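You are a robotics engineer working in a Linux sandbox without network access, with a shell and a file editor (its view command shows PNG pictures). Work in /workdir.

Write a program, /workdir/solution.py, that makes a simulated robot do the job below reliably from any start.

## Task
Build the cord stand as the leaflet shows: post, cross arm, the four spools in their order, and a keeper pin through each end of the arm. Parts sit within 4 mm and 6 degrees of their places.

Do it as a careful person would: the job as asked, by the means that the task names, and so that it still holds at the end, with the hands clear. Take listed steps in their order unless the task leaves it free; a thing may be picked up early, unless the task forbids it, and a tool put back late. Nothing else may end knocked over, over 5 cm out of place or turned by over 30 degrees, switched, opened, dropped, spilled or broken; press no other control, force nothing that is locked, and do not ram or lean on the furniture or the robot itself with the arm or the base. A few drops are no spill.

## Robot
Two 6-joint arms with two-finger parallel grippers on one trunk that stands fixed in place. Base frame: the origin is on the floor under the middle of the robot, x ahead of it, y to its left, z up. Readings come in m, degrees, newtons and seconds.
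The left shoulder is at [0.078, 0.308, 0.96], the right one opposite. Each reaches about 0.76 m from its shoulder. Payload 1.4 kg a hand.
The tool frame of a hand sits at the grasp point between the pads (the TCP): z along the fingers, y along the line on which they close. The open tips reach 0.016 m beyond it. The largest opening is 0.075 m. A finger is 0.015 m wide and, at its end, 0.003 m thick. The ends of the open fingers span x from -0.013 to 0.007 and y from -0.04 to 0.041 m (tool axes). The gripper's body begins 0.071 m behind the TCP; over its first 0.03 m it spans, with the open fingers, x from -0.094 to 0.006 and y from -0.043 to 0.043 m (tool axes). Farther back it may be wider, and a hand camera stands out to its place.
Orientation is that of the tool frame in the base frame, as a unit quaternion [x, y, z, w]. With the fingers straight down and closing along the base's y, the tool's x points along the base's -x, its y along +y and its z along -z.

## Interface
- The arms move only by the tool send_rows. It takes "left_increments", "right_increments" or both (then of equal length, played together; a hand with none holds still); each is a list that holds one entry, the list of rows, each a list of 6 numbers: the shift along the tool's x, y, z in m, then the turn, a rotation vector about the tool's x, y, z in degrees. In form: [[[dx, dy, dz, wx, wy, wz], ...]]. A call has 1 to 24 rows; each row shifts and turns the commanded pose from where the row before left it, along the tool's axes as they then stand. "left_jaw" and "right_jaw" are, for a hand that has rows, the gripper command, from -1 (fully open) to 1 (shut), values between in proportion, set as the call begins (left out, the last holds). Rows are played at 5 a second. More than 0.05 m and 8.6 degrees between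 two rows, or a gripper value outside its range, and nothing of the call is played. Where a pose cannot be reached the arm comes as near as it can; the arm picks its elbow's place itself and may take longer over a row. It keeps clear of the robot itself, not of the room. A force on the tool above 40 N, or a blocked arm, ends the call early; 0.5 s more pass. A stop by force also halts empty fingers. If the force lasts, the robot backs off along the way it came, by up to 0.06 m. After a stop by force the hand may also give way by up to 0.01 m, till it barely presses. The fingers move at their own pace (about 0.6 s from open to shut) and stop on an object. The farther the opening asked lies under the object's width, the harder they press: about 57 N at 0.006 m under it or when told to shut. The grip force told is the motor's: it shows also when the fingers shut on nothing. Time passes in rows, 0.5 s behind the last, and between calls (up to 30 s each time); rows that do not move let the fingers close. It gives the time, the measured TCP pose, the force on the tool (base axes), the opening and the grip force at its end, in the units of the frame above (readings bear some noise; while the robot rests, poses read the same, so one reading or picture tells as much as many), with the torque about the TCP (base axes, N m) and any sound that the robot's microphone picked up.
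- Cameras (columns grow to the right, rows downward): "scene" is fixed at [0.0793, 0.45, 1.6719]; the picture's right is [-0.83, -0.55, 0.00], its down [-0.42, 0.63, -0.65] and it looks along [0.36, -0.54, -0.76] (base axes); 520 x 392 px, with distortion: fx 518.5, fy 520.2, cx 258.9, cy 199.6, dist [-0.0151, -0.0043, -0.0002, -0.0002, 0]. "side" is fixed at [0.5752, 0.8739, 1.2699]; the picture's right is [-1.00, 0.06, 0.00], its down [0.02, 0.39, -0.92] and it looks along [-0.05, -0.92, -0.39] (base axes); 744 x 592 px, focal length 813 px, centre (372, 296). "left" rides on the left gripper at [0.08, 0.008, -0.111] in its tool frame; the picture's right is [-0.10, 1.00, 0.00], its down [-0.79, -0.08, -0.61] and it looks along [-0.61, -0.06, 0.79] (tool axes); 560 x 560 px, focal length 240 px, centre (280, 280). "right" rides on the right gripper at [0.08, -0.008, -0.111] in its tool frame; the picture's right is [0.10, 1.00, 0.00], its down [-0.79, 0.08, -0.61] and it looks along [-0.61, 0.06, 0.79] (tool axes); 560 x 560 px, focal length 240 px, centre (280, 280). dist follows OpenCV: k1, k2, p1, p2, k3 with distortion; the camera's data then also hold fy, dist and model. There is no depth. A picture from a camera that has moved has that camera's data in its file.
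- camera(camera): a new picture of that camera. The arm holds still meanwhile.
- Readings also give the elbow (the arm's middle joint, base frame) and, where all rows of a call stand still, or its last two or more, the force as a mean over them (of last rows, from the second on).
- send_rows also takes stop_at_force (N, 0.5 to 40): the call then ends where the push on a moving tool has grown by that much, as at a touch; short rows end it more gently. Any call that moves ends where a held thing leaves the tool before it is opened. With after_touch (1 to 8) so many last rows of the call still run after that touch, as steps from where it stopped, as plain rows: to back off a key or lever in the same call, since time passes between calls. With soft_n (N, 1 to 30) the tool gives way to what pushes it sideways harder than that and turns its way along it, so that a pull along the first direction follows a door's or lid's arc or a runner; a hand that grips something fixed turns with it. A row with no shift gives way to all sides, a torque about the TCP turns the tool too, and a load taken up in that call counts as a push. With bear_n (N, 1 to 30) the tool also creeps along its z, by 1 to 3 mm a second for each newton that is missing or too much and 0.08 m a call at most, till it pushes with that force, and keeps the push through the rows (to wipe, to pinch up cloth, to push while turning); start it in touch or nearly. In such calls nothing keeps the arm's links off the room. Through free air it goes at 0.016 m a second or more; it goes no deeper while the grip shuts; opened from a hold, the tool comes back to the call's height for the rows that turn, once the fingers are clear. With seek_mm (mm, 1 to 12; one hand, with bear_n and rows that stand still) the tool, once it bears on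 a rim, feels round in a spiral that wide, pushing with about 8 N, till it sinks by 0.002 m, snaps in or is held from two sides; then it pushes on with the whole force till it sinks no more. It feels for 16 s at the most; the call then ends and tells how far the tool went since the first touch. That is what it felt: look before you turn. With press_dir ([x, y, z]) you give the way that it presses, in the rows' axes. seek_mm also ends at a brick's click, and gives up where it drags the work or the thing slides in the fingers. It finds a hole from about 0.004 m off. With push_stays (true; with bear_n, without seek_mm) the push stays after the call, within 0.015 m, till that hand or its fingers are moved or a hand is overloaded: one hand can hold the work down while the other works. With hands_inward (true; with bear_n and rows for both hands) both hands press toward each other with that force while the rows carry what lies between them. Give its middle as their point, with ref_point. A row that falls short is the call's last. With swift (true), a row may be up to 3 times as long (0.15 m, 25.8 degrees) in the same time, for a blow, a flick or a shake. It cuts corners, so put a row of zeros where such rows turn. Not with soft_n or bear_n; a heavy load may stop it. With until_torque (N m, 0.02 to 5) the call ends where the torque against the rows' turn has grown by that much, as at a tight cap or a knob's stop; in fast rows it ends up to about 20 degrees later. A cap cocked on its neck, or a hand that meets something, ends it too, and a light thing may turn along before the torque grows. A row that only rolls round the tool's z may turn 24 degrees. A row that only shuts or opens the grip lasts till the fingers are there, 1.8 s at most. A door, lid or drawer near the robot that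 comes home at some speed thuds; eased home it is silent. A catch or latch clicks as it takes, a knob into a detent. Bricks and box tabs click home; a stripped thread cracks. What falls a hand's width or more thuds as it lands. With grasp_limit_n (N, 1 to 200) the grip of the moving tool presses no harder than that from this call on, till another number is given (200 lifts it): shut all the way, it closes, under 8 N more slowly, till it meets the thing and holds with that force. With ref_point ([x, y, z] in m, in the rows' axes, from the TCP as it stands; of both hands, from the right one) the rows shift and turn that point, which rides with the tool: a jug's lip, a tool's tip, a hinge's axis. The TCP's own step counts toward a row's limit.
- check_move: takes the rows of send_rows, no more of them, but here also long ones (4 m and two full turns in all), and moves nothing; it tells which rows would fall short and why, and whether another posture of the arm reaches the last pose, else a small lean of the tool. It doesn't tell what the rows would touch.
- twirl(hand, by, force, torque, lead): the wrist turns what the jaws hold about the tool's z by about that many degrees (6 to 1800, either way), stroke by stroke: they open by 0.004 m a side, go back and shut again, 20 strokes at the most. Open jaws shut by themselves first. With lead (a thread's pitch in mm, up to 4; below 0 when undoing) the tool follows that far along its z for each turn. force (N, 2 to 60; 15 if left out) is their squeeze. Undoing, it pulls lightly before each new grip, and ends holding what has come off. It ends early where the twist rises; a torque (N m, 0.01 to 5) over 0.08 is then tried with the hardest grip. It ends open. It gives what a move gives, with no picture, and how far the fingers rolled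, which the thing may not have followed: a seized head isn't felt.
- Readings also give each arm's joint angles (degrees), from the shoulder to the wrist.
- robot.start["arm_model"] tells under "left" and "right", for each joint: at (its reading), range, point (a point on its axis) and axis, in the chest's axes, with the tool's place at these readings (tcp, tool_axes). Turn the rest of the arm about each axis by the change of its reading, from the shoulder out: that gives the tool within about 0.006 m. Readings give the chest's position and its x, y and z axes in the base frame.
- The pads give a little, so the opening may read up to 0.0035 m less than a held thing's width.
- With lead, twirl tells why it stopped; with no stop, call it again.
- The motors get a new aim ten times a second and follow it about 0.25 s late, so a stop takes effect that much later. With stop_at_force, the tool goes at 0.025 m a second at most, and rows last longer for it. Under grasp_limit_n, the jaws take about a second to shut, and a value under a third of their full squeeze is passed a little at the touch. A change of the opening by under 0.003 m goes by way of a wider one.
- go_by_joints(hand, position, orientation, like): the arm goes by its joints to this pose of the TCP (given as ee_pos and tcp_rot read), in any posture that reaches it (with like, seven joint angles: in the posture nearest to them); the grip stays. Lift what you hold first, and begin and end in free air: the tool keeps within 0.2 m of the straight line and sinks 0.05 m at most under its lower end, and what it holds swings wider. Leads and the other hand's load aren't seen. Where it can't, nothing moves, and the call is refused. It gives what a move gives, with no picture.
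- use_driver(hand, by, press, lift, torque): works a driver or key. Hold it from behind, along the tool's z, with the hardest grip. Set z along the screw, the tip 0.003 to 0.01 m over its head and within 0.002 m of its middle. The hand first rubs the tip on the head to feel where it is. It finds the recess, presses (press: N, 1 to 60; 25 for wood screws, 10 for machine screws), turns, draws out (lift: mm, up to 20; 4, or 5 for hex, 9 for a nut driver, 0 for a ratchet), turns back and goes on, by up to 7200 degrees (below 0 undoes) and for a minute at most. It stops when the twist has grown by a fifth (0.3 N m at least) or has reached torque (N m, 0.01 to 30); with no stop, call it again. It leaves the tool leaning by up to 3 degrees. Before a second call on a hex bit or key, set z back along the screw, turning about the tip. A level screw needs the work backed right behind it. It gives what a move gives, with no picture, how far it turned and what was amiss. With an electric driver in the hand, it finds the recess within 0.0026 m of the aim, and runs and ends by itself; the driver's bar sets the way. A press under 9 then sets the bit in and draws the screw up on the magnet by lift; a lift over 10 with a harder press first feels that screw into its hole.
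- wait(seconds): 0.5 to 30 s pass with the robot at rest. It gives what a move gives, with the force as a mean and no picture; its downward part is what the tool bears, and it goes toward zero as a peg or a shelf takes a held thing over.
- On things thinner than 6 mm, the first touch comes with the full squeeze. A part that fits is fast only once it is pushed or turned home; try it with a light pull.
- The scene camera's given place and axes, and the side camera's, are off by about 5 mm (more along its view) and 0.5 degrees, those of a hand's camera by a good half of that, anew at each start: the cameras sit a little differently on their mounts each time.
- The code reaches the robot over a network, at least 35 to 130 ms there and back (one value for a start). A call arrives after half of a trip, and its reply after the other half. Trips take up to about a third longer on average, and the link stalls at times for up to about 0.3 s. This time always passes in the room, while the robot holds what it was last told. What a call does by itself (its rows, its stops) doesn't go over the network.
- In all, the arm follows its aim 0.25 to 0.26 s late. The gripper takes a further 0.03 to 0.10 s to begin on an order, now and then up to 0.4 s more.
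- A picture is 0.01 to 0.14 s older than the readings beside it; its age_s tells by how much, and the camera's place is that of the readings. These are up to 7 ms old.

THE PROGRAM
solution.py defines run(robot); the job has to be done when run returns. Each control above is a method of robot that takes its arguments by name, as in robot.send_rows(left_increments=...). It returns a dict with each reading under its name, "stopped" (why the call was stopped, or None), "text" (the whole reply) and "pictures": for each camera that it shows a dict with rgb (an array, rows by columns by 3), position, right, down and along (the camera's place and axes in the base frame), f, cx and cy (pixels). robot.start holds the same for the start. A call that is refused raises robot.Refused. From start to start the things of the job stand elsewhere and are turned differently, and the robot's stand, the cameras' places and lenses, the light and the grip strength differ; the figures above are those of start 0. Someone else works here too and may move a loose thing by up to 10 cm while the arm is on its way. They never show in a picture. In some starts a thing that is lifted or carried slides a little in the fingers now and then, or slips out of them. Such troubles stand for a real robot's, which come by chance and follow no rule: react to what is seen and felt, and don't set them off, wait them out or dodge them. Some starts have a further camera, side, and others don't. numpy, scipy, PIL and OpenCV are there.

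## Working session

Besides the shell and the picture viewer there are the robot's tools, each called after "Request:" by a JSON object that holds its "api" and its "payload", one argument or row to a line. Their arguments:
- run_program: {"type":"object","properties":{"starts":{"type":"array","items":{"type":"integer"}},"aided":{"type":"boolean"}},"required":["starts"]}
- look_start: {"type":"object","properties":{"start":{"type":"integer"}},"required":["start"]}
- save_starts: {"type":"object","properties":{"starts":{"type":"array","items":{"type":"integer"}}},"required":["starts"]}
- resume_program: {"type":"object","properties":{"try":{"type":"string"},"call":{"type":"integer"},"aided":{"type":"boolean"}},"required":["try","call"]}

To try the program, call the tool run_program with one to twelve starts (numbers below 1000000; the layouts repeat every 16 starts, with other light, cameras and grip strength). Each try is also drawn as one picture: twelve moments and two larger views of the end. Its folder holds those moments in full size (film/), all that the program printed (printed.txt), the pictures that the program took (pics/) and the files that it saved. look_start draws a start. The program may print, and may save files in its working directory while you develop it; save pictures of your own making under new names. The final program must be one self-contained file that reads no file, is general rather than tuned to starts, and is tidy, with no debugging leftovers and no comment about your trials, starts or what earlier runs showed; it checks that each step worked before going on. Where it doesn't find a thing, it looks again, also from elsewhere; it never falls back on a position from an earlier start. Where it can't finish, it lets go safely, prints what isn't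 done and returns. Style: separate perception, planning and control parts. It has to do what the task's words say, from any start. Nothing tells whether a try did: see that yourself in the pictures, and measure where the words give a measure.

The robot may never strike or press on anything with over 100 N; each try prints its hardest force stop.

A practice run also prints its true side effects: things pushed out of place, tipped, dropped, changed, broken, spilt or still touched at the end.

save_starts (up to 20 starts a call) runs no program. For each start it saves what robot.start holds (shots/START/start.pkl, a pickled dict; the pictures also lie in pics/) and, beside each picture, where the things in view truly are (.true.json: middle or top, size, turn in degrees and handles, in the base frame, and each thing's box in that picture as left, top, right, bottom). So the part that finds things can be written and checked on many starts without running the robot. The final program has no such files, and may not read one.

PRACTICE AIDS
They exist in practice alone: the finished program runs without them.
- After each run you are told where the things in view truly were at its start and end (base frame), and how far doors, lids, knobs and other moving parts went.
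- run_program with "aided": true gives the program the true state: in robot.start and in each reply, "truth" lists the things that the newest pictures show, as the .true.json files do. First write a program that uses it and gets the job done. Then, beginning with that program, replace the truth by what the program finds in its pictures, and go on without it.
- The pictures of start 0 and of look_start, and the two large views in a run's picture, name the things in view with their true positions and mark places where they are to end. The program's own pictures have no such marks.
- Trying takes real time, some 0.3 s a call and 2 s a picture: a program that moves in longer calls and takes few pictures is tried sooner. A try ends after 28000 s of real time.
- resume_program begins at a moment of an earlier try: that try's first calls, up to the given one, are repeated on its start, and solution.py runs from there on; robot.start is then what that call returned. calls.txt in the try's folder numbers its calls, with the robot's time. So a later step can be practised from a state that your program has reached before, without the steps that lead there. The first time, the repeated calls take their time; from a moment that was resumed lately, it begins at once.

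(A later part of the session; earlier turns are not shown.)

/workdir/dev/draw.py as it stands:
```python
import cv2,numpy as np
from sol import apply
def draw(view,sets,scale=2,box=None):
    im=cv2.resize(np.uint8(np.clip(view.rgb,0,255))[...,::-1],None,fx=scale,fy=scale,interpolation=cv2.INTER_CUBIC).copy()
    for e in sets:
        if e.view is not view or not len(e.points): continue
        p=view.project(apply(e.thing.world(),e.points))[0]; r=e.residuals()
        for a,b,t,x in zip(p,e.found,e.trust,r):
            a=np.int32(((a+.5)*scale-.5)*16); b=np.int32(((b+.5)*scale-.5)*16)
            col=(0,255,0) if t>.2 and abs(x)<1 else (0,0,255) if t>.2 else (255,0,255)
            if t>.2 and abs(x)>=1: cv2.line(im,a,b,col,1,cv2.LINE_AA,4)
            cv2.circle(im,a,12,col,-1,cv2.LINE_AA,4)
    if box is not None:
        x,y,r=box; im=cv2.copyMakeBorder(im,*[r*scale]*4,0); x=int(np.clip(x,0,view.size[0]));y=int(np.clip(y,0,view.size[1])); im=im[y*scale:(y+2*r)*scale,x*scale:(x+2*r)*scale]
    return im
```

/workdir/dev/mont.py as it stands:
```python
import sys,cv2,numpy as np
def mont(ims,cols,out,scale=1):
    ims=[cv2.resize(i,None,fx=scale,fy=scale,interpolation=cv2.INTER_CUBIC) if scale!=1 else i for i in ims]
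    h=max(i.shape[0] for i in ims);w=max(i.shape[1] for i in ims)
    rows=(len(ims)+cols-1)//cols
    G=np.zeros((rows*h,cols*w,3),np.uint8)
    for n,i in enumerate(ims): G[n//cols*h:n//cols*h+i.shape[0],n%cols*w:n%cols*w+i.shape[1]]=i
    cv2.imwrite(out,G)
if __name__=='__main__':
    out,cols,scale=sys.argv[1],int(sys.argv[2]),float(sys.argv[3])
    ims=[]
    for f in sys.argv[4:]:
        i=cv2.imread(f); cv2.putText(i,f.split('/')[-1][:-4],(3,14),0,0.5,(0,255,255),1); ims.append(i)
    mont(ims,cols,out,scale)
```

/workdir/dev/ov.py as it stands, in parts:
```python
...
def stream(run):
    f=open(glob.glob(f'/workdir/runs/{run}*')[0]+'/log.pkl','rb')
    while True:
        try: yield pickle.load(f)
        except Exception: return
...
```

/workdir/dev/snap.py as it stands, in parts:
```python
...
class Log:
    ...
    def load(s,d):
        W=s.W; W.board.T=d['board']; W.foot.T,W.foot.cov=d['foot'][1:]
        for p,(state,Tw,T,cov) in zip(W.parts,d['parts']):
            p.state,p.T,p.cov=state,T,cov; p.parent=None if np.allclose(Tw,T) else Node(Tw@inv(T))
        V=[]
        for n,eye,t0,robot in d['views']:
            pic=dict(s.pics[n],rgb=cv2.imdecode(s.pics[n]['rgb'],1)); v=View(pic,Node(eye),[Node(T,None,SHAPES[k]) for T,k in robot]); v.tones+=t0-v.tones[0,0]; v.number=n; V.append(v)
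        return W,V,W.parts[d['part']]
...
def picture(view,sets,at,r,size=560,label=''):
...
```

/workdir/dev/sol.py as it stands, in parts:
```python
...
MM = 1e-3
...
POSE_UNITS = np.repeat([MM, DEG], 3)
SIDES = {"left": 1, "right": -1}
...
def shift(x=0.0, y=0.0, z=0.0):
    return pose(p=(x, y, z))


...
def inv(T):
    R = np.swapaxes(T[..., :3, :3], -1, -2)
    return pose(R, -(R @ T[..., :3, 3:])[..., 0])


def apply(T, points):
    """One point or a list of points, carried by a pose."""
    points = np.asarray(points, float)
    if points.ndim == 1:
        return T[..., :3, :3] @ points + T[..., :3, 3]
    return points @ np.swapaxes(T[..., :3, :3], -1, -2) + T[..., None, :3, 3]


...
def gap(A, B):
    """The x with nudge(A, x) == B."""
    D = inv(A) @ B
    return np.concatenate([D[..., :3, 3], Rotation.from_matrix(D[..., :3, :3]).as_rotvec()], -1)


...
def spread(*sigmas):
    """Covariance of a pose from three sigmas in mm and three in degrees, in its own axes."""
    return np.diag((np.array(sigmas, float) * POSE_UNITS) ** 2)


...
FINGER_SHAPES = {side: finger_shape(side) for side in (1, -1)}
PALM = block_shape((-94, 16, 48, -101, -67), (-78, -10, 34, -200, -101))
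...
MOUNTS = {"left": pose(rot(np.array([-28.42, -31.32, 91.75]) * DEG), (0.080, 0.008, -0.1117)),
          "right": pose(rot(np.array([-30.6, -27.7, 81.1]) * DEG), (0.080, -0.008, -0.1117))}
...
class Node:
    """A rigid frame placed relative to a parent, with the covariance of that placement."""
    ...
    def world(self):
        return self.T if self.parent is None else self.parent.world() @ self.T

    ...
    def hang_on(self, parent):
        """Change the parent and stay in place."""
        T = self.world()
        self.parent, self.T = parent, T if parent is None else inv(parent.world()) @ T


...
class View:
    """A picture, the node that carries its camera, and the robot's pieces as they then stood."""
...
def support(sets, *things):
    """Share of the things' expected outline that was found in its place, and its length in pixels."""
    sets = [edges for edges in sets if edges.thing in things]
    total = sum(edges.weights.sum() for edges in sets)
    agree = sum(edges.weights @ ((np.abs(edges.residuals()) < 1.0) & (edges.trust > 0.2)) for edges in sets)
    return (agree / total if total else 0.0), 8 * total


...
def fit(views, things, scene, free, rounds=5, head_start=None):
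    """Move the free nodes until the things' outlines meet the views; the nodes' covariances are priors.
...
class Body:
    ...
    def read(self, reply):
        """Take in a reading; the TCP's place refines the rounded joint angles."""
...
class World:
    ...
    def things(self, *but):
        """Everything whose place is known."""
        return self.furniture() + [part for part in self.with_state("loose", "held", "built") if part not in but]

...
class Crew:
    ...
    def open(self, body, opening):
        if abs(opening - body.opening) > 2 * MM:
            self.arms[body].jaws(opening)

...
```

```bash
cd /workdir; cat dev/an15.py dev/fing.py; cat > dev/an16.py <<'E'
from snap import *
for run in ('009_start33','009_start34','009_start35','009_start43'):
    L=Log(run); seen=set()
    for d in L.snaps:
        if len(d['views'])<2 or d['n'] in seen or d['parts'][d['part']][0]!='held': continue
        seen.add(d['n']); W,V,p=L.load(d); own=V[0]
        tool=Node(own.robot[-1].T,cov=spread(2.5,2.5,2.5,.3,.3,.3)); F=own.robot[-3:-1]
        for f in F+[own.robot[-1]]: f.hang_on(tool)
        V[1].robot[:2]=F; T0=tool.T
        sets,(c,)=fit(V,F,W.things(),[tool],5)
        s=[support([e for e in sets if e.view is v],*F) for v in V]
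        print(run[-2:],d['n'],L.pics[own.number]['name'],p.name,gap(T0,tool.T)/POSE_UNITS,'sig',np.sqrt(np.diag(c))[:3]/MM,np.round(s,2).ravel(),'from',apply(inv(T0),V[1].eye.world()[:3,3])/MM)
E
python dev/an16.py
```

```text
from snap import *
ims=[]
for run,items in (('009_start34',((97,'pin'),(103,'pin'),(17,'post'),(31,'cross'),(43,'red'),(75,'blue'))),):
  L=Log(run)
  for n,name in items:
    W,V,p,tool,F=pair(L,n,name); T0,E0,P0=tool.T,V[1].eye.T,p.T
    p.cov=grip_doubt(p.kind,p.T,1.5,3); W.foot.cov=spread(.5,.5,.05,.02,.02,.2)
    things=[W.board,W.foot,p,*F]; free=[tool,V[1].eye,p,W.foot]
    if W.arm.state=='built': things.append(W.arm); W.arm.cov=spread(1,1,.6,1,1,2); free.append(W.arm)
    sets,covs=fit(V,things,W.things(),free,8)
    print(n,'tool',gap(T0,tool.T)/POSE_UNITS,'+-',np.sqrt(np.diag(covs[0]))/POSE_UNITS,'\n   eye',gap(E0,V[1].eye.T)/POSE_UNITS,'+-',np.sqrt(np.diag(covs[1]))/POSE_UNITS,'\n   part',gap(P0,p.T)/POSE_UNITS)
    print('   ',[[round(support([e for e in sets if e.view is v],t)[0],2) for t in things] for v in V])
    ims.append(picture(V[1],sets,apply(F[0].world(),(0,0,.01)),60))
mont(ims,3,'/workdir/v/a.png')
import sys,pickle,time; sys.path.insert(0,'dev')
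from sol import *
from mont import mont
from draw import draw
np.set_printoptions(precision=2,suppress=True,linewidth=200)
F=np.array(FINGER,float)
views=[]
for n in range(16):
    s=pickle.load(open(f'shots/{n}/start.pkl','rb'))
    for h in SIDES:
        tool=Node(np.eye(4)); eye=Node(MOUNTS[h].copy(),tool,cov=spread(3,3,3,.4,.4,.4)); w=s[h+'_grip_width']
        fs=[Node(shift(0,k*w/2,0),tool,FINGER_SHAPES[k]) for k in(1,-1)]
        v=View(s['pictures'][h],eye,fs+[Node(np.eye(4),tool,PALM)]); v.fs=fs; v.h=h; views.append(v)
par=[(0,3),(1,0),(1,3),(1,1),(2,0),(2,1),(2,2),(2,3),(3,0),(3,1),(3,2),(3,3),(1,2)]
for it,sg in enumerate((3,2,1.5,1,.7,.5,.5)):
    F+=np.random.rand(*F.shape)*1e-3
    sh={k:finger_shape(k,F) for k in(1,-1)}; d={k:[] for k in sh}
    for ij in par:
        G=F.copy(); G[ij]+=1e-5
        for k in sh: d[k].append((finger_shape(k,G).points-sh[k].points)/1e-5)
    n=6*len(views)+len(par); blocks=[]; sets=[]
    for i,v in enumerate(views):
        for f,k in zip(v.fs,(1,-1)): f.shape=sh[k]
        if it==0: fit([v],v.fs,[],[v.eye],4)
        for f,k in zip(v.fs,(1,-1)):
            e=Edges(v,f,[]); e.search(np.full(len(e.points),sg*2)); r=e.residuals(); ex=[]; sets.append(e)
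            for dd in d[k]:
                p0=e.points; e.points=p0+dd[e.index]*1e-2; ex.append((r-e.residuals())/1e-2); e.points=p0
            blocks.append((np.r_[6*i+np.arange(6),6*len(views)+np.arange(len(par))],np.c_[e.jacobian([v.eye]),np.array(ex).T],r,e.weights*e.trust/.25))
    prior=np.r_[np.tile(1/(np.array([2.5,2.5,2.5,.3,.3,.3])*POSE_UNITS)**2,len(views)),np.full(len(par),1/2.**2)]
    back=np.r_[np.concatenate([gap(v.eye.T,MOUNTS[v.h]) for v in views]),[(np.array(FINGER)-F)[ij] for ij in par]]; x=np.zeros(n)
    for sc in(2,1,.5):
        H=np.diag(prior); g=prior*back
        for c,J,r,w in blocks:
            ww=w/(1+((r-J@x[c])/(.4+sc*sg))**2)**2; H[np.ix_(c,c)]+=J.T@(J*ww[:,None]); g[c]+=J.T@(ww*r)
        x=np.linalg.solve(H,g)
    for i,v in enumerate(views): v.eye.T=nudge(v.eye.T,x[6*i:6*i+6])
    for j,ij in enumerate(par): F[ij]+=x[6*len(views)+j]
    print(sg,np.median(np.abs(np.concatenate([(r-J@x[c])[w>.3] for c,J,r,w in blocks]))))
print(F)
for h in SIDES:
    X=np.array([gap(MOUNTS[h],v.eye.T)/POSE_UNITS for v in views if v.h==h]); print(h,X.mean(0),X.std(0))
mont([draw(v,sets,3)[660:1200,200:1500] for v in views[:8]],2,'v/a.png',.75)
33 12 right post [-0.09 -1.28 -0.77  0.08 -0.05 -0.02] sig [0.7  0.19 1.46] [  0.43 286.21   0.    39.27] from [ 33.58 212.35  70.76]
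33 14 right post [-0.04 -1.34 -1.06  0.12 -0.03 -0.03] sig [0.39 0.16 0.68] [  0.51 288.26   0.12  79.91] from [ 30.85 211.06  49.97]
33 16 right post [ 0.01 -1.39 -1.11  0.03 -0.02 -0.02] sig [0.3  0.15 0.5 ] [  0.52 293.27   0.2   91.52] from [ 28.23 211.32  38.74]
33 18 right post [ 0.05 -1.4  -0.92  0.01 -0.05 -0.01] sig [0.29 0.14 0.48] [  0.56 295.86   0.15 150.49] from [ 23.51 211.28  20.06]
33 45 left black spool [ 1.91  1.06  1.81  0.05 -0.08  0.  ] sig [0.35 0.23 0.71] [  0.43 344.96   0.44 188.05] from [-202.46  202.51  -38.28]
33 47 left black spool [ 2.37  1.22  0.99  0.09 -0.13 -0.01] sig [0.41 0.23 0.88] [  0.49 352.5    0.41 185.5 ] from [-204.91  197.48  -34.33]
33 49 left black spool [ 2.06  1.21  1.69  0.1  -0.14 -0.01] sig [0.31 0.22 0.61] [  0.51 345.14   0.45 190.72] from [-205.47  196.73  -35.44]
33 51 left black spool [ 2.58  1.22  0.76  0.1  -0.13  0.01] sig [0.39 0.22 0.82] [  0.53 353.68   0.39 188.73] from [-208.03  194.22  -38.02]
33 53 left black spool [ 2.46  1.2   1.01  0.12 -0.12  0.01] sig [0.39 0.22 0.85] [  0.53 348.45   0.41 187.34] from [-207.52  194.51  -35.26]
33 55 left black spool [ 3.03  1.4  -0.28  0.04 -0.13  0.01] sig [0.5  0.26 1.05] [  0.49 361.45   0.23 187.81] from [-209.37  193.97  -35.15]
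34 15 right post [ 2.52 -1.31  1.55  0.03 -0.03 -0.01] sig [0.35 0.29 0.93] [  0.33 249.91   0.16  99.  ] from [  3.27 204.94  33.39]
34 17 right post [ 1.95 -1.71  2.07 -0.07  0.06  0.01] sig [0.32 0.3  0.41] [  0.21 276.28   0.23 144.6 ] from [ -1.96 204.04  15.64]
34 19 right post [ 2.57 -2.4   1.85 -0.06  0.04  0.01] sig [0.26 0.25 0.36] [  0.33 273.04   0.29 141.59] from [ -4.63 203.55  15.9 ]
34 21 right post [ 2.6  -1.89  2.04  0.11 -0.02 -0.02] sig [0.28 0.24 0.35] [  0.31 272.33   0.25 187.67] from [-12.28 203.58   5.51]
34 23 right post [ 3.01 -2.19  2.23  0.04 -0.11 -0.01] sig [0.23 0.15 0.34] [  0.57 255.89   0.17 244.68] from [-22.45 202.81 -11.33]
34 29 left cross arm [ 0.14  0.05  0.63  0.05  0.03 -0.01] sig [0.19 0.18 0.34] [  0.32 289.34   0.42 287.56] from [ -49.43 -197.9   -11.54]
34 31 left cross arm [-0.31  0.05  1.66  0.05  0.03 -0.01] sig [0.2  0.18 0.31] [  0.37 284.3    0.41 278.41] from [ -57.92 -198.89  -28.27]
34 33 left cross arm [-0.23  0.07  1.53  0.07  0.01 -0.02] sig [0.2  0.17 0.34] [  0.39 297.69   0.33 273.27] from [ -66.12 -197.74  -41.58]
34 35 left cross arm [-0.25  0.08  1.52  0.09  0.03 -0.03] sig [0.21 0.17 0.34] [  0.44 310.16   0.4  266.57] from [ -69.06 -198.31  -49.65]
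34 41 left red spool [ 0.36  0.03 -0.24  0.04 -0.13  0.07] sig [0.25 0.18 0.49] [  0.64 394.73   0.24 162.36] from [ -18.11  212.07 -134.62]
34 43 left red spool [ 0.27  0.02 -0.07  0.04 -0.12  0.09] sig [0.24 0.18 0.49] [  0.61 398.3    0.26 163.  ] from [ -34.29  214.52 -131.53]
34 45 left red spool [ 0.22  0.01  0.02  0.04 -0.1   0.1 ] sig [0.24 0.18 0.45] [  0.62 396.44   0.25 177.85] from [ -45.06  215.82 -129.22]
34 47 left red spool [ 0.14 -0.    0.22  0.05 -0.11  0.09] sig [0.24 0.19 0.46] [  0.6  391.95   0.34 167.52] from [ -45.56  206.47 -130.87]
34 49 left red spool [ 0.18  0.01  0.16  0.05 -0.12  0.09] sig [0.23 0.18 0.45] [  0.62 392.29   0.35 165.94] from [ -35.53  212.69 -128.68]
34 51 left red spool [ 0.15  0.01  0.24  0.04 -0.11  0.08] sig [0.24 0.18 0.48] [  0.6  391.76   0.34 164.75] from [ -34.93  214.33 -129.21]
34 53 left red spool [ 0.17 -0.01  0.12  0.03 -0.1   0.11] sig [0.23 0.18 0.43] [  0.61 392.62   0.3  179.48] from [ -46.22  215.75 -130.01]
34 55 left red spool [ 0.46  0.01 -0.8   0.02 -0.13  0.07] sig [0.25 0.18 0.55] [  0.56 402.63   0.44 190.07] from [-147.57  211.94 -133.88]
34 61 left black spool [ 1.25  0.3  -2.23 -0.04 -0.11  0.01] sig [0.39 0.22 0.78] [  0.52 430.78   0.01 181.61] from [-254.96  133.19   51.13]
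34 63 left black spool [ 1.19  0.28 -2.1  -0.   -0.08  0.03] sig [0.4  0.23 0.79] [  0.44 430.06   0.   198.96] from [-237.48  129.87   53.19]
34 65 left black spool [ 1.17  0.26 -2.12  0.02 -0.06  0.02] sig [0.38 0.22 0.77] [  0.4  429.35   0.01 206.22] from [-222.61  130.06   55.62]
34 67 left black spool [ 0.78  0.13 -1.43  0.01 -0.04  0.04] sig [0.34 0.2  0.83] [  0.36 377.67   0.32 174.75] from [-121.48  129.35   58.08]
34 73 left blue spool [ 0.01  0.03  0.65 -0.01 -0.12  0.11] sig [0.26 0.19 0.53] [  0.56 365.15   0.29 144.72] from [   4.96  189.78 -165.64]
34 75 left blue spool [ 0.43  0.04 -0.43 -0.   -0.14  0.11] sig [0.29 0.18 0.66] [  0.61 367.56   0.28 145.18] from [ -13.37  193.53 -170.07]
34 77 left blue spool [ 0.25  0.04  0.04 -0.01 -0.12  0.09] sig [0.26 0.18 0.58] [  0.61 367.05   0.42 146.23] from [ -27.32  193.29 -167.44]
34 79 left blue spool [ 0.98  0.12 -1.95 -0.12 -0.16  0.07] sig [0.35 0.18 0.77] [  0.58 387.     0.14 183.03] from [ -88.29  191.15 -154.82]
34 85 left green spool [ 1.59  0.34 -2.98 -0.1  -0.14  0.05] sig [0.28 0.19 0.53] [  0.44 420.71   0.44 201.52] from [-218.36  181.92   61.82]
34 87 left green spool [ 1.54  0.32 -2.75 -0.04 -0.1   0.06] sig [0.26 0.19 0.49] [  0.44 416.37   0.46 193.23] from [-203.58  179.75   57.11]
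34 89 left green spool [ 1.43  0.24 -2.6  -0.03 -0.09  0.03] sig [0.25 0.2  0.48] [  0.42 414.82   0.49 182.78] from [-190.46  177.37   54.29]
34 91 left green spool [ 0.42 -0.23 -1.53 -0.21 -0.09 -0.01] sig [0.2  0.21 0.39] [  0.38 392.84   0.52 207.55] from [-132.45  177.77   34.34]
34 97 right keeper pin [ 0.78  1.13 -0.03  0.    0.    0.  ] sig [0.56 0.37 1.02] [  0.15 415.45   0.   231.47] from [  4.77 209.32  -1.34]
34 99 right keeper pin [ 0.65  0.37  1.75  0.03 -0.02 -0.  ] sig [0.6  0.4  1.06] [  0.14 403.5    0.04 231.95] from [ -5.28 206.24 -11.14]
34 101 right keeper pin [-1.02  2.01  1.22  0.05 -0.03 -0.  ] sig [0.36 0.4  0.79] [  0.16 404.47   0.18 199.49] from [ 10.01 208.57  -3.71]
34 103 right keeper pin [-0.97  1.95  1.34  0.05 -0.03 -0.  ] sig [0.42 0.36 0.96] [  0.16 395.98   0.16 219.79] from [ -4.04 206.86 -14.79]
34 105 right keeper pin [ 1.12  0.6   0.48  0.01 -0.01  0.  ] sig [0.47 0.39 0.78] [  0.18 419.83   0.05 229.9 ] from [  9.   205.21  -1.6 ]
34 107 right keeper pin [ 2.26 -1.07  2.07  0.03 -0.01 -0.01] sig [0.53 0.46 1.02] [  0.11 422.34   0.07 223.89] from [  9.28 204.56  -5.07]
34 109 right keeper pin [ 0.15  1.56  0.17  0.03 -0.01 -0.01] sig [0.46 0.34 0.83] [  0.15 402.29   0.04 216.98] from [ 10.   206.39  -3.71]
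34 111 right keeper pin [ 0.04  1.68 -0.06  0.03 -0.04 -0.01] sig [0.53 0.42 0.96] [  0.15 398.44   0.08 230.17] from [  5.36 205.91  -5.42]
34 113 right keeper pin [-0.85  1.73  1.44  0.05 -0.04 -0.01] sig [0.42 0.35 1.04] [  0.12 387.75   0.17 238.54] from [ -8.06 205.77 -16.67]
35 12 right post [-0.21 -0.39  0.54 -0.28 -0.02  0.07] sig [0.23 0.18 0.34] [  0.59 209.09   0.45 345.06] from [-115.84  156.28   61.23]
35 14 right post [-0.23 -0.35  0.78 -0.25 -0.1   0.07] sig [0.25 0.18 0.36] [  0.52 263.36   0.45 320.2 ] from [-122.1   153.82   44.47]
35 16 right post [-0.09 -0.23  0.98 -0.24 -0.12  0.06] sig [0.24 0.18 0.38] [  0.57 236.04   0.49 319.24] from [-119.82  156.32   43.61]
35 18 right post [ 0.   -0.28  0.72 -0.21 -0.11  0.03] sig [0.24 0.18 0.35] [  0.54 268.32   0.45 320.08] from [-121.6   153.83   43.  ]
35 20 right post [-0.14 -0.2   1.15 -0.23 -0.1   0.04] sig [0.25 0.17 0.44] [  0.61 291.42   0.47 318.89] from [-123.96  153.32   33.18]
35 22 right post [ 0.13 -0.18  1.35 -0.12 -0.15  0.01] sig [0.27 0.18 0.37] [  0.73 327.97   0.45 312.11] from [-129.29  152.82   12.88]
35 37 left red spool [ 1.79 -0.79  0.46  0.07 -0.06 -0.01] sig [0.37 0.2  0.82] [  0.55 367.07   0.17 106.45] from [ -38.21 -247.   -222.26]
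35 39 left red spool [ 1.84 -0.77  0.32  0.06 -0.07 -0.01] sig [0.39 0.2  0.87] [  0.58 365.23   0.08 107.25] from [ -59.46 -244.27 -219.53]
35 41 left red spool [ 1.67 -0.8   0.73  0.06 -0.03  0.01] sig [0.41 0.19 0.93] [  0.57 359.75   0.16 112.74] from [ -70.45 -244.18 -214.79]
35 43 left red spool [ 1.72 -0.82  0.55  0.02  0.01  0.01] sig [0.42 0.2  0.94] [  0.48 365.31   0.32 138.14] from [-161.82 -246.51 -177.72]
35 49 left black spool [ 2.74 -0.7  -1.96 -0.14 -0.13 -0.1 ] sig [0.41 0.22 0.81] [  0.54 391.84   0.08 146.26] from [-295.16  171.04  116.34]
35 51 left black spool [ 2.8  -0.65 -2.05 -0.15 -0.12 -0.08] sig [0.38 0.21 0.77] [  0.53 391.09   0.15 160.45] from [-277.28  175.76  108.46]
35 53 left black spool [ 2.77 -0.59 -1.83 -0.12 -0.13 -0.08] sig [0.39 0.22 0.76] [  0.51 392.     0.18 167.02] from [-265.56  176.83  104.3 ]
35 55 left black spool [ 1.42 -1.04  1.1  -0.   -0.01  0.  ] sig [0.31 0.22 0.59] [  0.35 352.44   0.48 182.81] from [-169.96  177.59   71.41]
35 61 left blue spool [ 2.25 -0.75 -0.42  0.08 -0.06  0.01] sig [0.36 0.18 0.78] [  0.63 365.61   0.04 109.02] from [ -45.41 -243.16 -218.49]
35 63 left blue spool [ 2.32 -0.73 -0.63  0.04 -0.07 -0.  ] sig [0.32 0.17 0.66] [  0.65 366.26   0.08 108.35] from [ -60.46 -244.54 -219.01]
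35 65 left blue spool [ 2.25 -0.75 -0.39  0.07 -0.07  0.01] sig [0.33 0.18 0.68] [  0.63 365.7    0.09 108.95] from [ -60.86 -244.49 -217.23]
35 67 left blue spool [ 2.17 -0.76 -0.26  0.05 -0.05  0.02] sig [0.35 0.18 0.78] [  0.62 364.82   0.13 111.61] from [ -73.95 -242.62 -210.55]
35 69 left blue spool [ 1.78 -0.78 -1.11 -0.05  0.02  0.01] sig [0.45 0.22 0.99] [  0.42 385.39   0.35 111.17] from [-130.63 -244.42 -186.28]
43 12 right post [ 1.64 -0.4  -2.37 -0.02 -0.   -0.  ] sig [0.3  0.43 0.33] [  0.06 268.58   0.35 133.98] from [  6.25 209.34  36.02]
43 14 right post [ 1.79 -0.97 -2.4  -0.02  0.01 -0.01] sig [0.39 0.46 0.35] [  0.04 265.22   0.3  113.87] from [  4.36 203.48  36.64]
43 16 right post [ 2.85 -1.77 -1.14  0.02 -0.03 -0.01] sig [0.33 0.31 0.54] [  0.14 304.76   0.17 135.32] from [ -1.61 202.38  14.45]
43 18 right post [ 1.81 -2.32 -2.18  0.02 -0.03 -0.01] sig [0.3  0.25 0.33] [  0.18 305.03   0.36 129.83] from [ -3.65 202.32  14.28]
43 20 right post [ 1.73 -2.36 -1.96 -0.02 -0.03  0.01] sig [0.25 0.22 0.33] [  0.26 304.27   0.31 185.56] from [-10.54 201.13   2.91]
43 22 right post [ 1.88 -2.44 -1.78 -0.04 -0.01  0.02] sig [0.22 0.16 0.33] [  0.27 303.2    0.26 237.47] from [-20.1  200.84 -13.58]
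43 28 right cross arm [ 2.13 -1.85  0.84 -0.04 -0.03 -0.02] sig [0.86 0.23 1.22] [  0.27 361.21   0.    73.18] from [237.28  54.09  -1.35]
43 30 right cross arm [ 1.98 -2.03  0.52 -0.08 -0.02 -0.05] sig [0.97 0.27 1.31] [  0.27 355.33   0.03  78.04] from [234.08  44.5   -8.49]
43 32 right cross arm [ 2.11 -1.99  0.4  -0.06 -0.03 -0.03] sig [0.85 0.26 1.2 ] [  0.27 358.23   0.05 105.85] from [234.18  68.05 -11.42]
43 34 right cross arm [ 1.84 -2.4   0.02 -0.2  -0.03 -0.08] sig [0.74 0.21 0.86] [  0.31 355.7    0.04  98.26] from [238.44  58.68  -8.68]
43 36 right cross arm [ 1.94 -2.46  0.09 -0.21 -0.04 -0.05] sig [0.79 0.21 1.1 ] [  0.32 358.85   0.03  94.49] from [239.11  55.8   -9.07]
43 38 right cross arm [ 2.65 -1.96  0.78 -0.1  -0.05 -0.02] sig [0.94 0.26 1.5 ] [  0.22 279.89   0.02  79.81] from [242.03  53.58  -8.21]
43 44 right red spool [ 1.4  -2.54 -0.9   0.01 -0.07  0.03] sig [0.31 0.2  0.63] [  0.37 378.49   0.32 178.65] from [-110.34  237.32  -77.06]
43 46 right red spool [ 1.6  -2.48 -1.29 -0.05 -0.05  0.01] sig [0.27 0.2  0.55] [  0.37 370.75   0.23 196.59] from [-91.61 235.78 -77.92]
43 48 right red spool [ 1.72 -2.48 -1.62 -0.04 -0.05  0.02] sig [0.28 0.19 0.61] [  0.35 378.13   0.23 193.86] from [-79.5  235.92 -81.44]
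43 50 right red spool [ 2.74 -2.4  -4.01 -0.22 -0.14 -0.05] sig [0.41 0.18 1.  ] [  0.49 411.28   0.29  96.97] from [ 21.01 237.43 -96.6 ]
43 56 left black spool [-0.33 -0.29  0.68 -0.08 -0.07  0.03] sig [0.37 0.24 0.75] [  0.41 358.56   0.45 163.25] from [-198.47  199.24   68.47]
43 58 left black spool [ 1.29  0.35 -1.86 -0.06 -0.12  0.06] sig [0.52 0.27 1.05] [  0.4  376.96   0.05 165.06] from [-178.66  195.04   67.15]
43 60 left black spool [ 0.94  0.25 -1.23 -0.06 -0.11  0.04] sig [0.5  0.27 0.98] [  0.41 371.07   0.1  166.12] from [-168.09  193.68   60.3 ]
43 62 left black spool [-1.94 -1.04  2.79 -0.29 -0.07  0.06] sig [0.23 0.25 0.49] [  0.43 336.07   0.24 274.73] from [-80.02 193.82  14.08]
43 64 left black spool [ 1.11  0.4  -1.36 -0.12 -0.11  0.05] sig [0.47 0.27 0.88] [  0.42 370.33   0.16 168.64] from [-219.8   216.07   21.69]
43 66 left black spool [ 0.92  0.19 -1.28 -0.09 -0.09  0.03] sig [0.46 0.27 0.91] [  0.39 373.83   0.21 182.09] from [-200.4   198.26   27.69]
43 68 left black spool [ 1.08  0.21 -1.57 -0.04 -0.11  0.04] sig [0.46 0.27 0.84] [  0.43 374.97   0.15 188.42] from [-201.65  192.97   29.59]
43 70 left black spool [ 0.41  0.02 -0.82 -0.18 -0.13  0.05] sig [0.51 0.28 0.92] [  0.44 372.96   0.27 155.01] from [-192.14  211.12   69.35]
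43 72 left black spool [ 0.85  0.12 -1.14 -0.05 -0.1   0.03] sig [0.52 0.28 0.96] [  0.42 373.92   0.05 158.97] from [-175.06  207.52   63.38]
43 74 left black spool [ 0.6   0.1  -0.97 -0.11 -0.13  0.05] sig [0.58 0.31 1.02] [  0.41 374.75   0.29 154.08] from [-193.95  210.83   71.04]
43 76 left black spool [ 1.22  0.32 -1.73 -0.04 -0.13  0.05] sig [0.53 0.28 1.08] [  0.43 376.53   0.04 157.55] from [-175.81  209.63   63.57]
43 78 left black spool [ 1.42  0.42 -2.37 -0.11 -0.17  0.08] sig [0.51 0.28 1.03] [  0.41 393.53   0.09 152.2 ] from [-190.43  209.63   69.46]
43 80 left black spool [ 1.03  0.3  -1.54 -0.08 -0.15  0.07] sig [0.49 0.27 1.  ] [  0.42 374.78   0.14 152.5 ] from [-191.15  207.31   71.7 ]
```

```bash
cd /workdir; cat > dev/an17.py <<'E'
from snap import *
ims=[]
for run in ('009_start33','009_start34','009_start35','009_start43'):
    M={h:(MOUNTS[h],spread(2, 2, 3.5, 0.25, 0.25, 0.25)) for h in SIDES}; n=0; cnt={h:0 for h in SIDES}
    for a,b,c in ov.stream(run):
        if a!='camera': continue
        n+=1; h=b['camera']
        if h not in SIDES or c[h+'_grip_width']<.07 or cnt[h]>=4: continue
        cnt[h]+=1; pic=dict(c['pictures'][h]); pic['rgb']=cv2.imdecode(pic['rgb'],1)
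        tool=Node(np.eye(4)); eye=Node(M[h][0],tool,cov=M[h][1]); w=c[h+'_grip_width']
        fs=[Node(shift(0,k*w/2,0),tool,FINGER_SHAPES[k]) for k in(1,-1)]
        v=View(pic,eye,fs+[Node(np.eye(4),tool,PALM)]); v.number=n
        sets,(cov,)=fit([v],fs,[],[eye],4); s=support(sets,*fs)
        print(run,n,h,np.round(s,2),gap(MOUNTS[h],eye.T)/POSE_UNITS,np.sqrt(np.diag(cov))/POSE_UNITS)
        if s[0]>.6: M[h]=(eye.T,cov+spread(0.2, 0.2, 0.2, 0.02, 0.02, 0.02))
        if cnt[h]==1: ims.append(picture(v,sets,np.array([-.02,0,-.02]),150,500,h))
mont(ims,4,'/workdir/v/a.png')
E
python dev/an17.py
```

```text
Traceback (most recent call last):
  File "/workdir/dev/an17.py", line 8, in <module>
    if h not in SIDES or c[h+'_grip_width']<.07 or cnt[h]>=4: continue
                         ~^^^^^^^^^^^^^^^^^
KeyError: 'left_grip_width'
```

View /workdir/v/a.png

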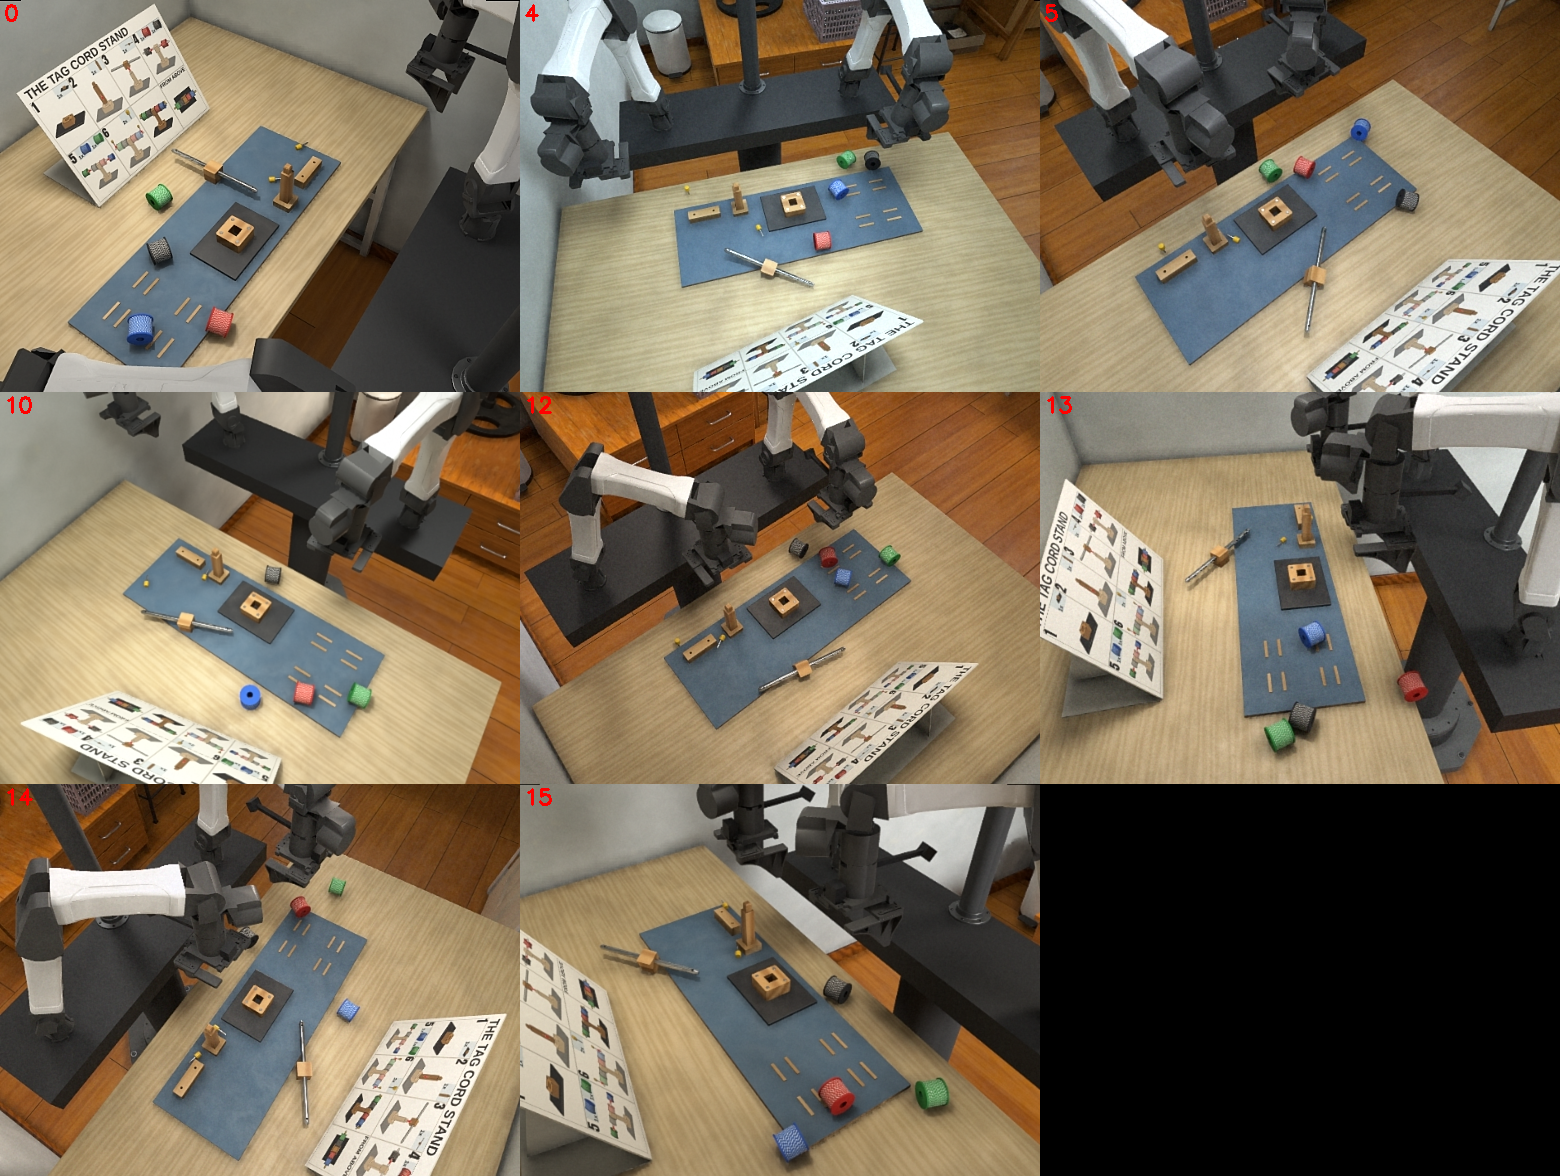

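```bash
cd /workdir; python - <<'E'
s=open('dev/an17.py').read()
s=s.replace("        if a!='camera': continue\n","        if isinstance(c,dict) and 'left_grip_width' in c: last=c\n        if a!='camera': continue\n").replace("c[h+'_grip_width']","last[h+'_grip_width']")
open('dev/an17.py','w').write(s)
E
python dev/an17.py
```

```text
009_start33 3 left [  0.16 527.36] [-1.16  2.31  0.03 -0.09 -0.    0.11] [0.61 0.59 1.11 0.22 0.23 0.2 ]
009_start33 4 left [  0.41 522.3 ] [-1.08  2.71 -0.64 -0.11  0.    0.15] [0.6  0.55 0.86 0.22 0.22 0.2 ]
009_start33 5 left [  0.03 527.23] [-1.06  2.37  0.02 -0.08 -0.02  0.07] [0.66 0.67 1.21 0.23 0.23 0.22]
009_start33 6 right [  0.  547.3] [ 1.38 -0.63  0.56  0.01  0.04 -0.06] [0.61 0.64 1.07 0.23 0.23 0.21]
009_start33 7 right [  0.05 548.31] [-1.56  0.74  0.97 -0.01 -0.06  0.02] [0.64 1.21 1.96 0.25 0.23 0.24]
009_start33 8 right [  0. 546.] [ 1.4  -0.57  0.39  0.02  0.05 -0.03] [0.64 0.71 1.29 0.24 0.23 0.23]
009_start33 12 left [  0.18 540.31] [-1.13  0.32 -0.2  -0.01 -0.03  0.04] [0.64 0.8  0.88 0.24 0.23 0.23]
009_start34 3 left [  0.55 550.86] [ 1.04 -1.3   0.87 -0.02  0.08  0.03] [0.56 0.46 0.65 0.19 0.21 0.17]
009_start34 4 left [  0.69 548.17] [ 0.94 -1.14  0.54  0.02  0.09  0.01] [0.54 0.45 0.62 0.19 0.19 0.16]
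009_start34 5 left [  0.46 549.41] [ 0.95 -1.25  0.69 -0.01  0.1   0.01] [0.52 0.42 0.52 0.17 0.18 0.15]
009_start34 6 right [  0.29 540.29] [ 1.15  2.17  1.73 -0.06  0.09  0.03] [0.59 0.61 1.14 0.21 0.22 0.2 ]
009_start34 7 right [  0.29 510.36] [ 2.45  3.4  -1.14 -0.09  0.06 -0.11] [0.61 0.6  1.08 0.21 0.22 0.21]
009_start34 8 right [  0.03 523.02] [ 2.56  1.45 -0.72 -0.05  0.09 -0.05] [0.68 0.9  1.51 0.24 0.23 0.24]
009_start34 15 left [  0.39 551.01] [ 0.88 -1.29  0.92 -0.03  0.12  0.08] [0.5  0.38 0.45 0.17 0.19 0.14]
009_start35 3 left [  0.23 529.73] [ 1.29  0.82  0.29 -0.02  0.05  0.01] [0.6  0.62 1.1  0.22 0.22 0.21]
009_start35 4 left [  0.06 525.2 ] [ 0.82  1.48 -0.34 -0.07  0.04  0.05] [0.61 0.7  1.19 0.23 0.23 0.21]
009_start35 5 left [  0.1  542.74] [0.56 0.36 0.41 0.01 0.05 0.02] [0.62 0.66 1.28 0.24 0.23 0.22]
009_start35 6 right [  0.62 513.71] [-3.5   0.03 -3.37  0.09 -0.22 -0.07] [0.58 0.48 0.69 0.2  0.21 0.18]
009_start35 7 right [  0.49 513.13] [-3.53  0.06 -3.45  0.13 -0.24 -0.11] [0.55 0.42 0.57 0.17 0.2  0.16]
009_start35 8 right [  0.29 512.82] [-3.49  0.05 -3.51  0.12 -0.24 -0.09] [0.58 0.45 0.6  0.19 0.2  0.16]
009_start35 12 left [  0.06 521.95] [-0.12  1.97 -1.   -0.05  0.01  0.03] [0.74 0.92 1.75 0.24 0.24 0.24]
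009_start43 3 left [  0.26 540.05] [ 2.24  0.44 -0.75  0.04  0.07 -0.01] [0.58 0.55 0.8  0.22 0.21 0.19]
009_start43 4 left [  0.6  526.24] [ 2.25  1.27 -0.62 -0.07  0.08 -0.05] [0.57 0.47 0.7  0.19 0.21 0.17]
009_start43 5 left [  0.25 526.74] [ 2.22  1.24 -0.6  -0.06  0.08 -0.06] [0.56 0.45 0.63 0.18 0.2  0.16]
009_start43 6 right [  0.01 554.77] [ 1.17  1.15  2.23 -0.02  0.04 -0.01] [0.7  0.95 2.45 0.24 0.24 0.24]
009_start43 7 right [  0.   543.18] [ 2.38  1.74  1.6  -0.04  0.08 -0.03] [0.67 0.87 1.92 0.24 0.24 0.23]
009_start43 8 right [  0.01 543.31] [ 0.22  1.64  2.05 -0.05  0.01 -0.01] [0.78 1.03 2.37 0.24 0.24 0.24]
009_start43 12 left [  0.38 526.32] [ 2.17  1.38 -0.62 -0.05  0.09 -0.06] [0.56 0.43 0.57 0.18 0.2  0.15]
```

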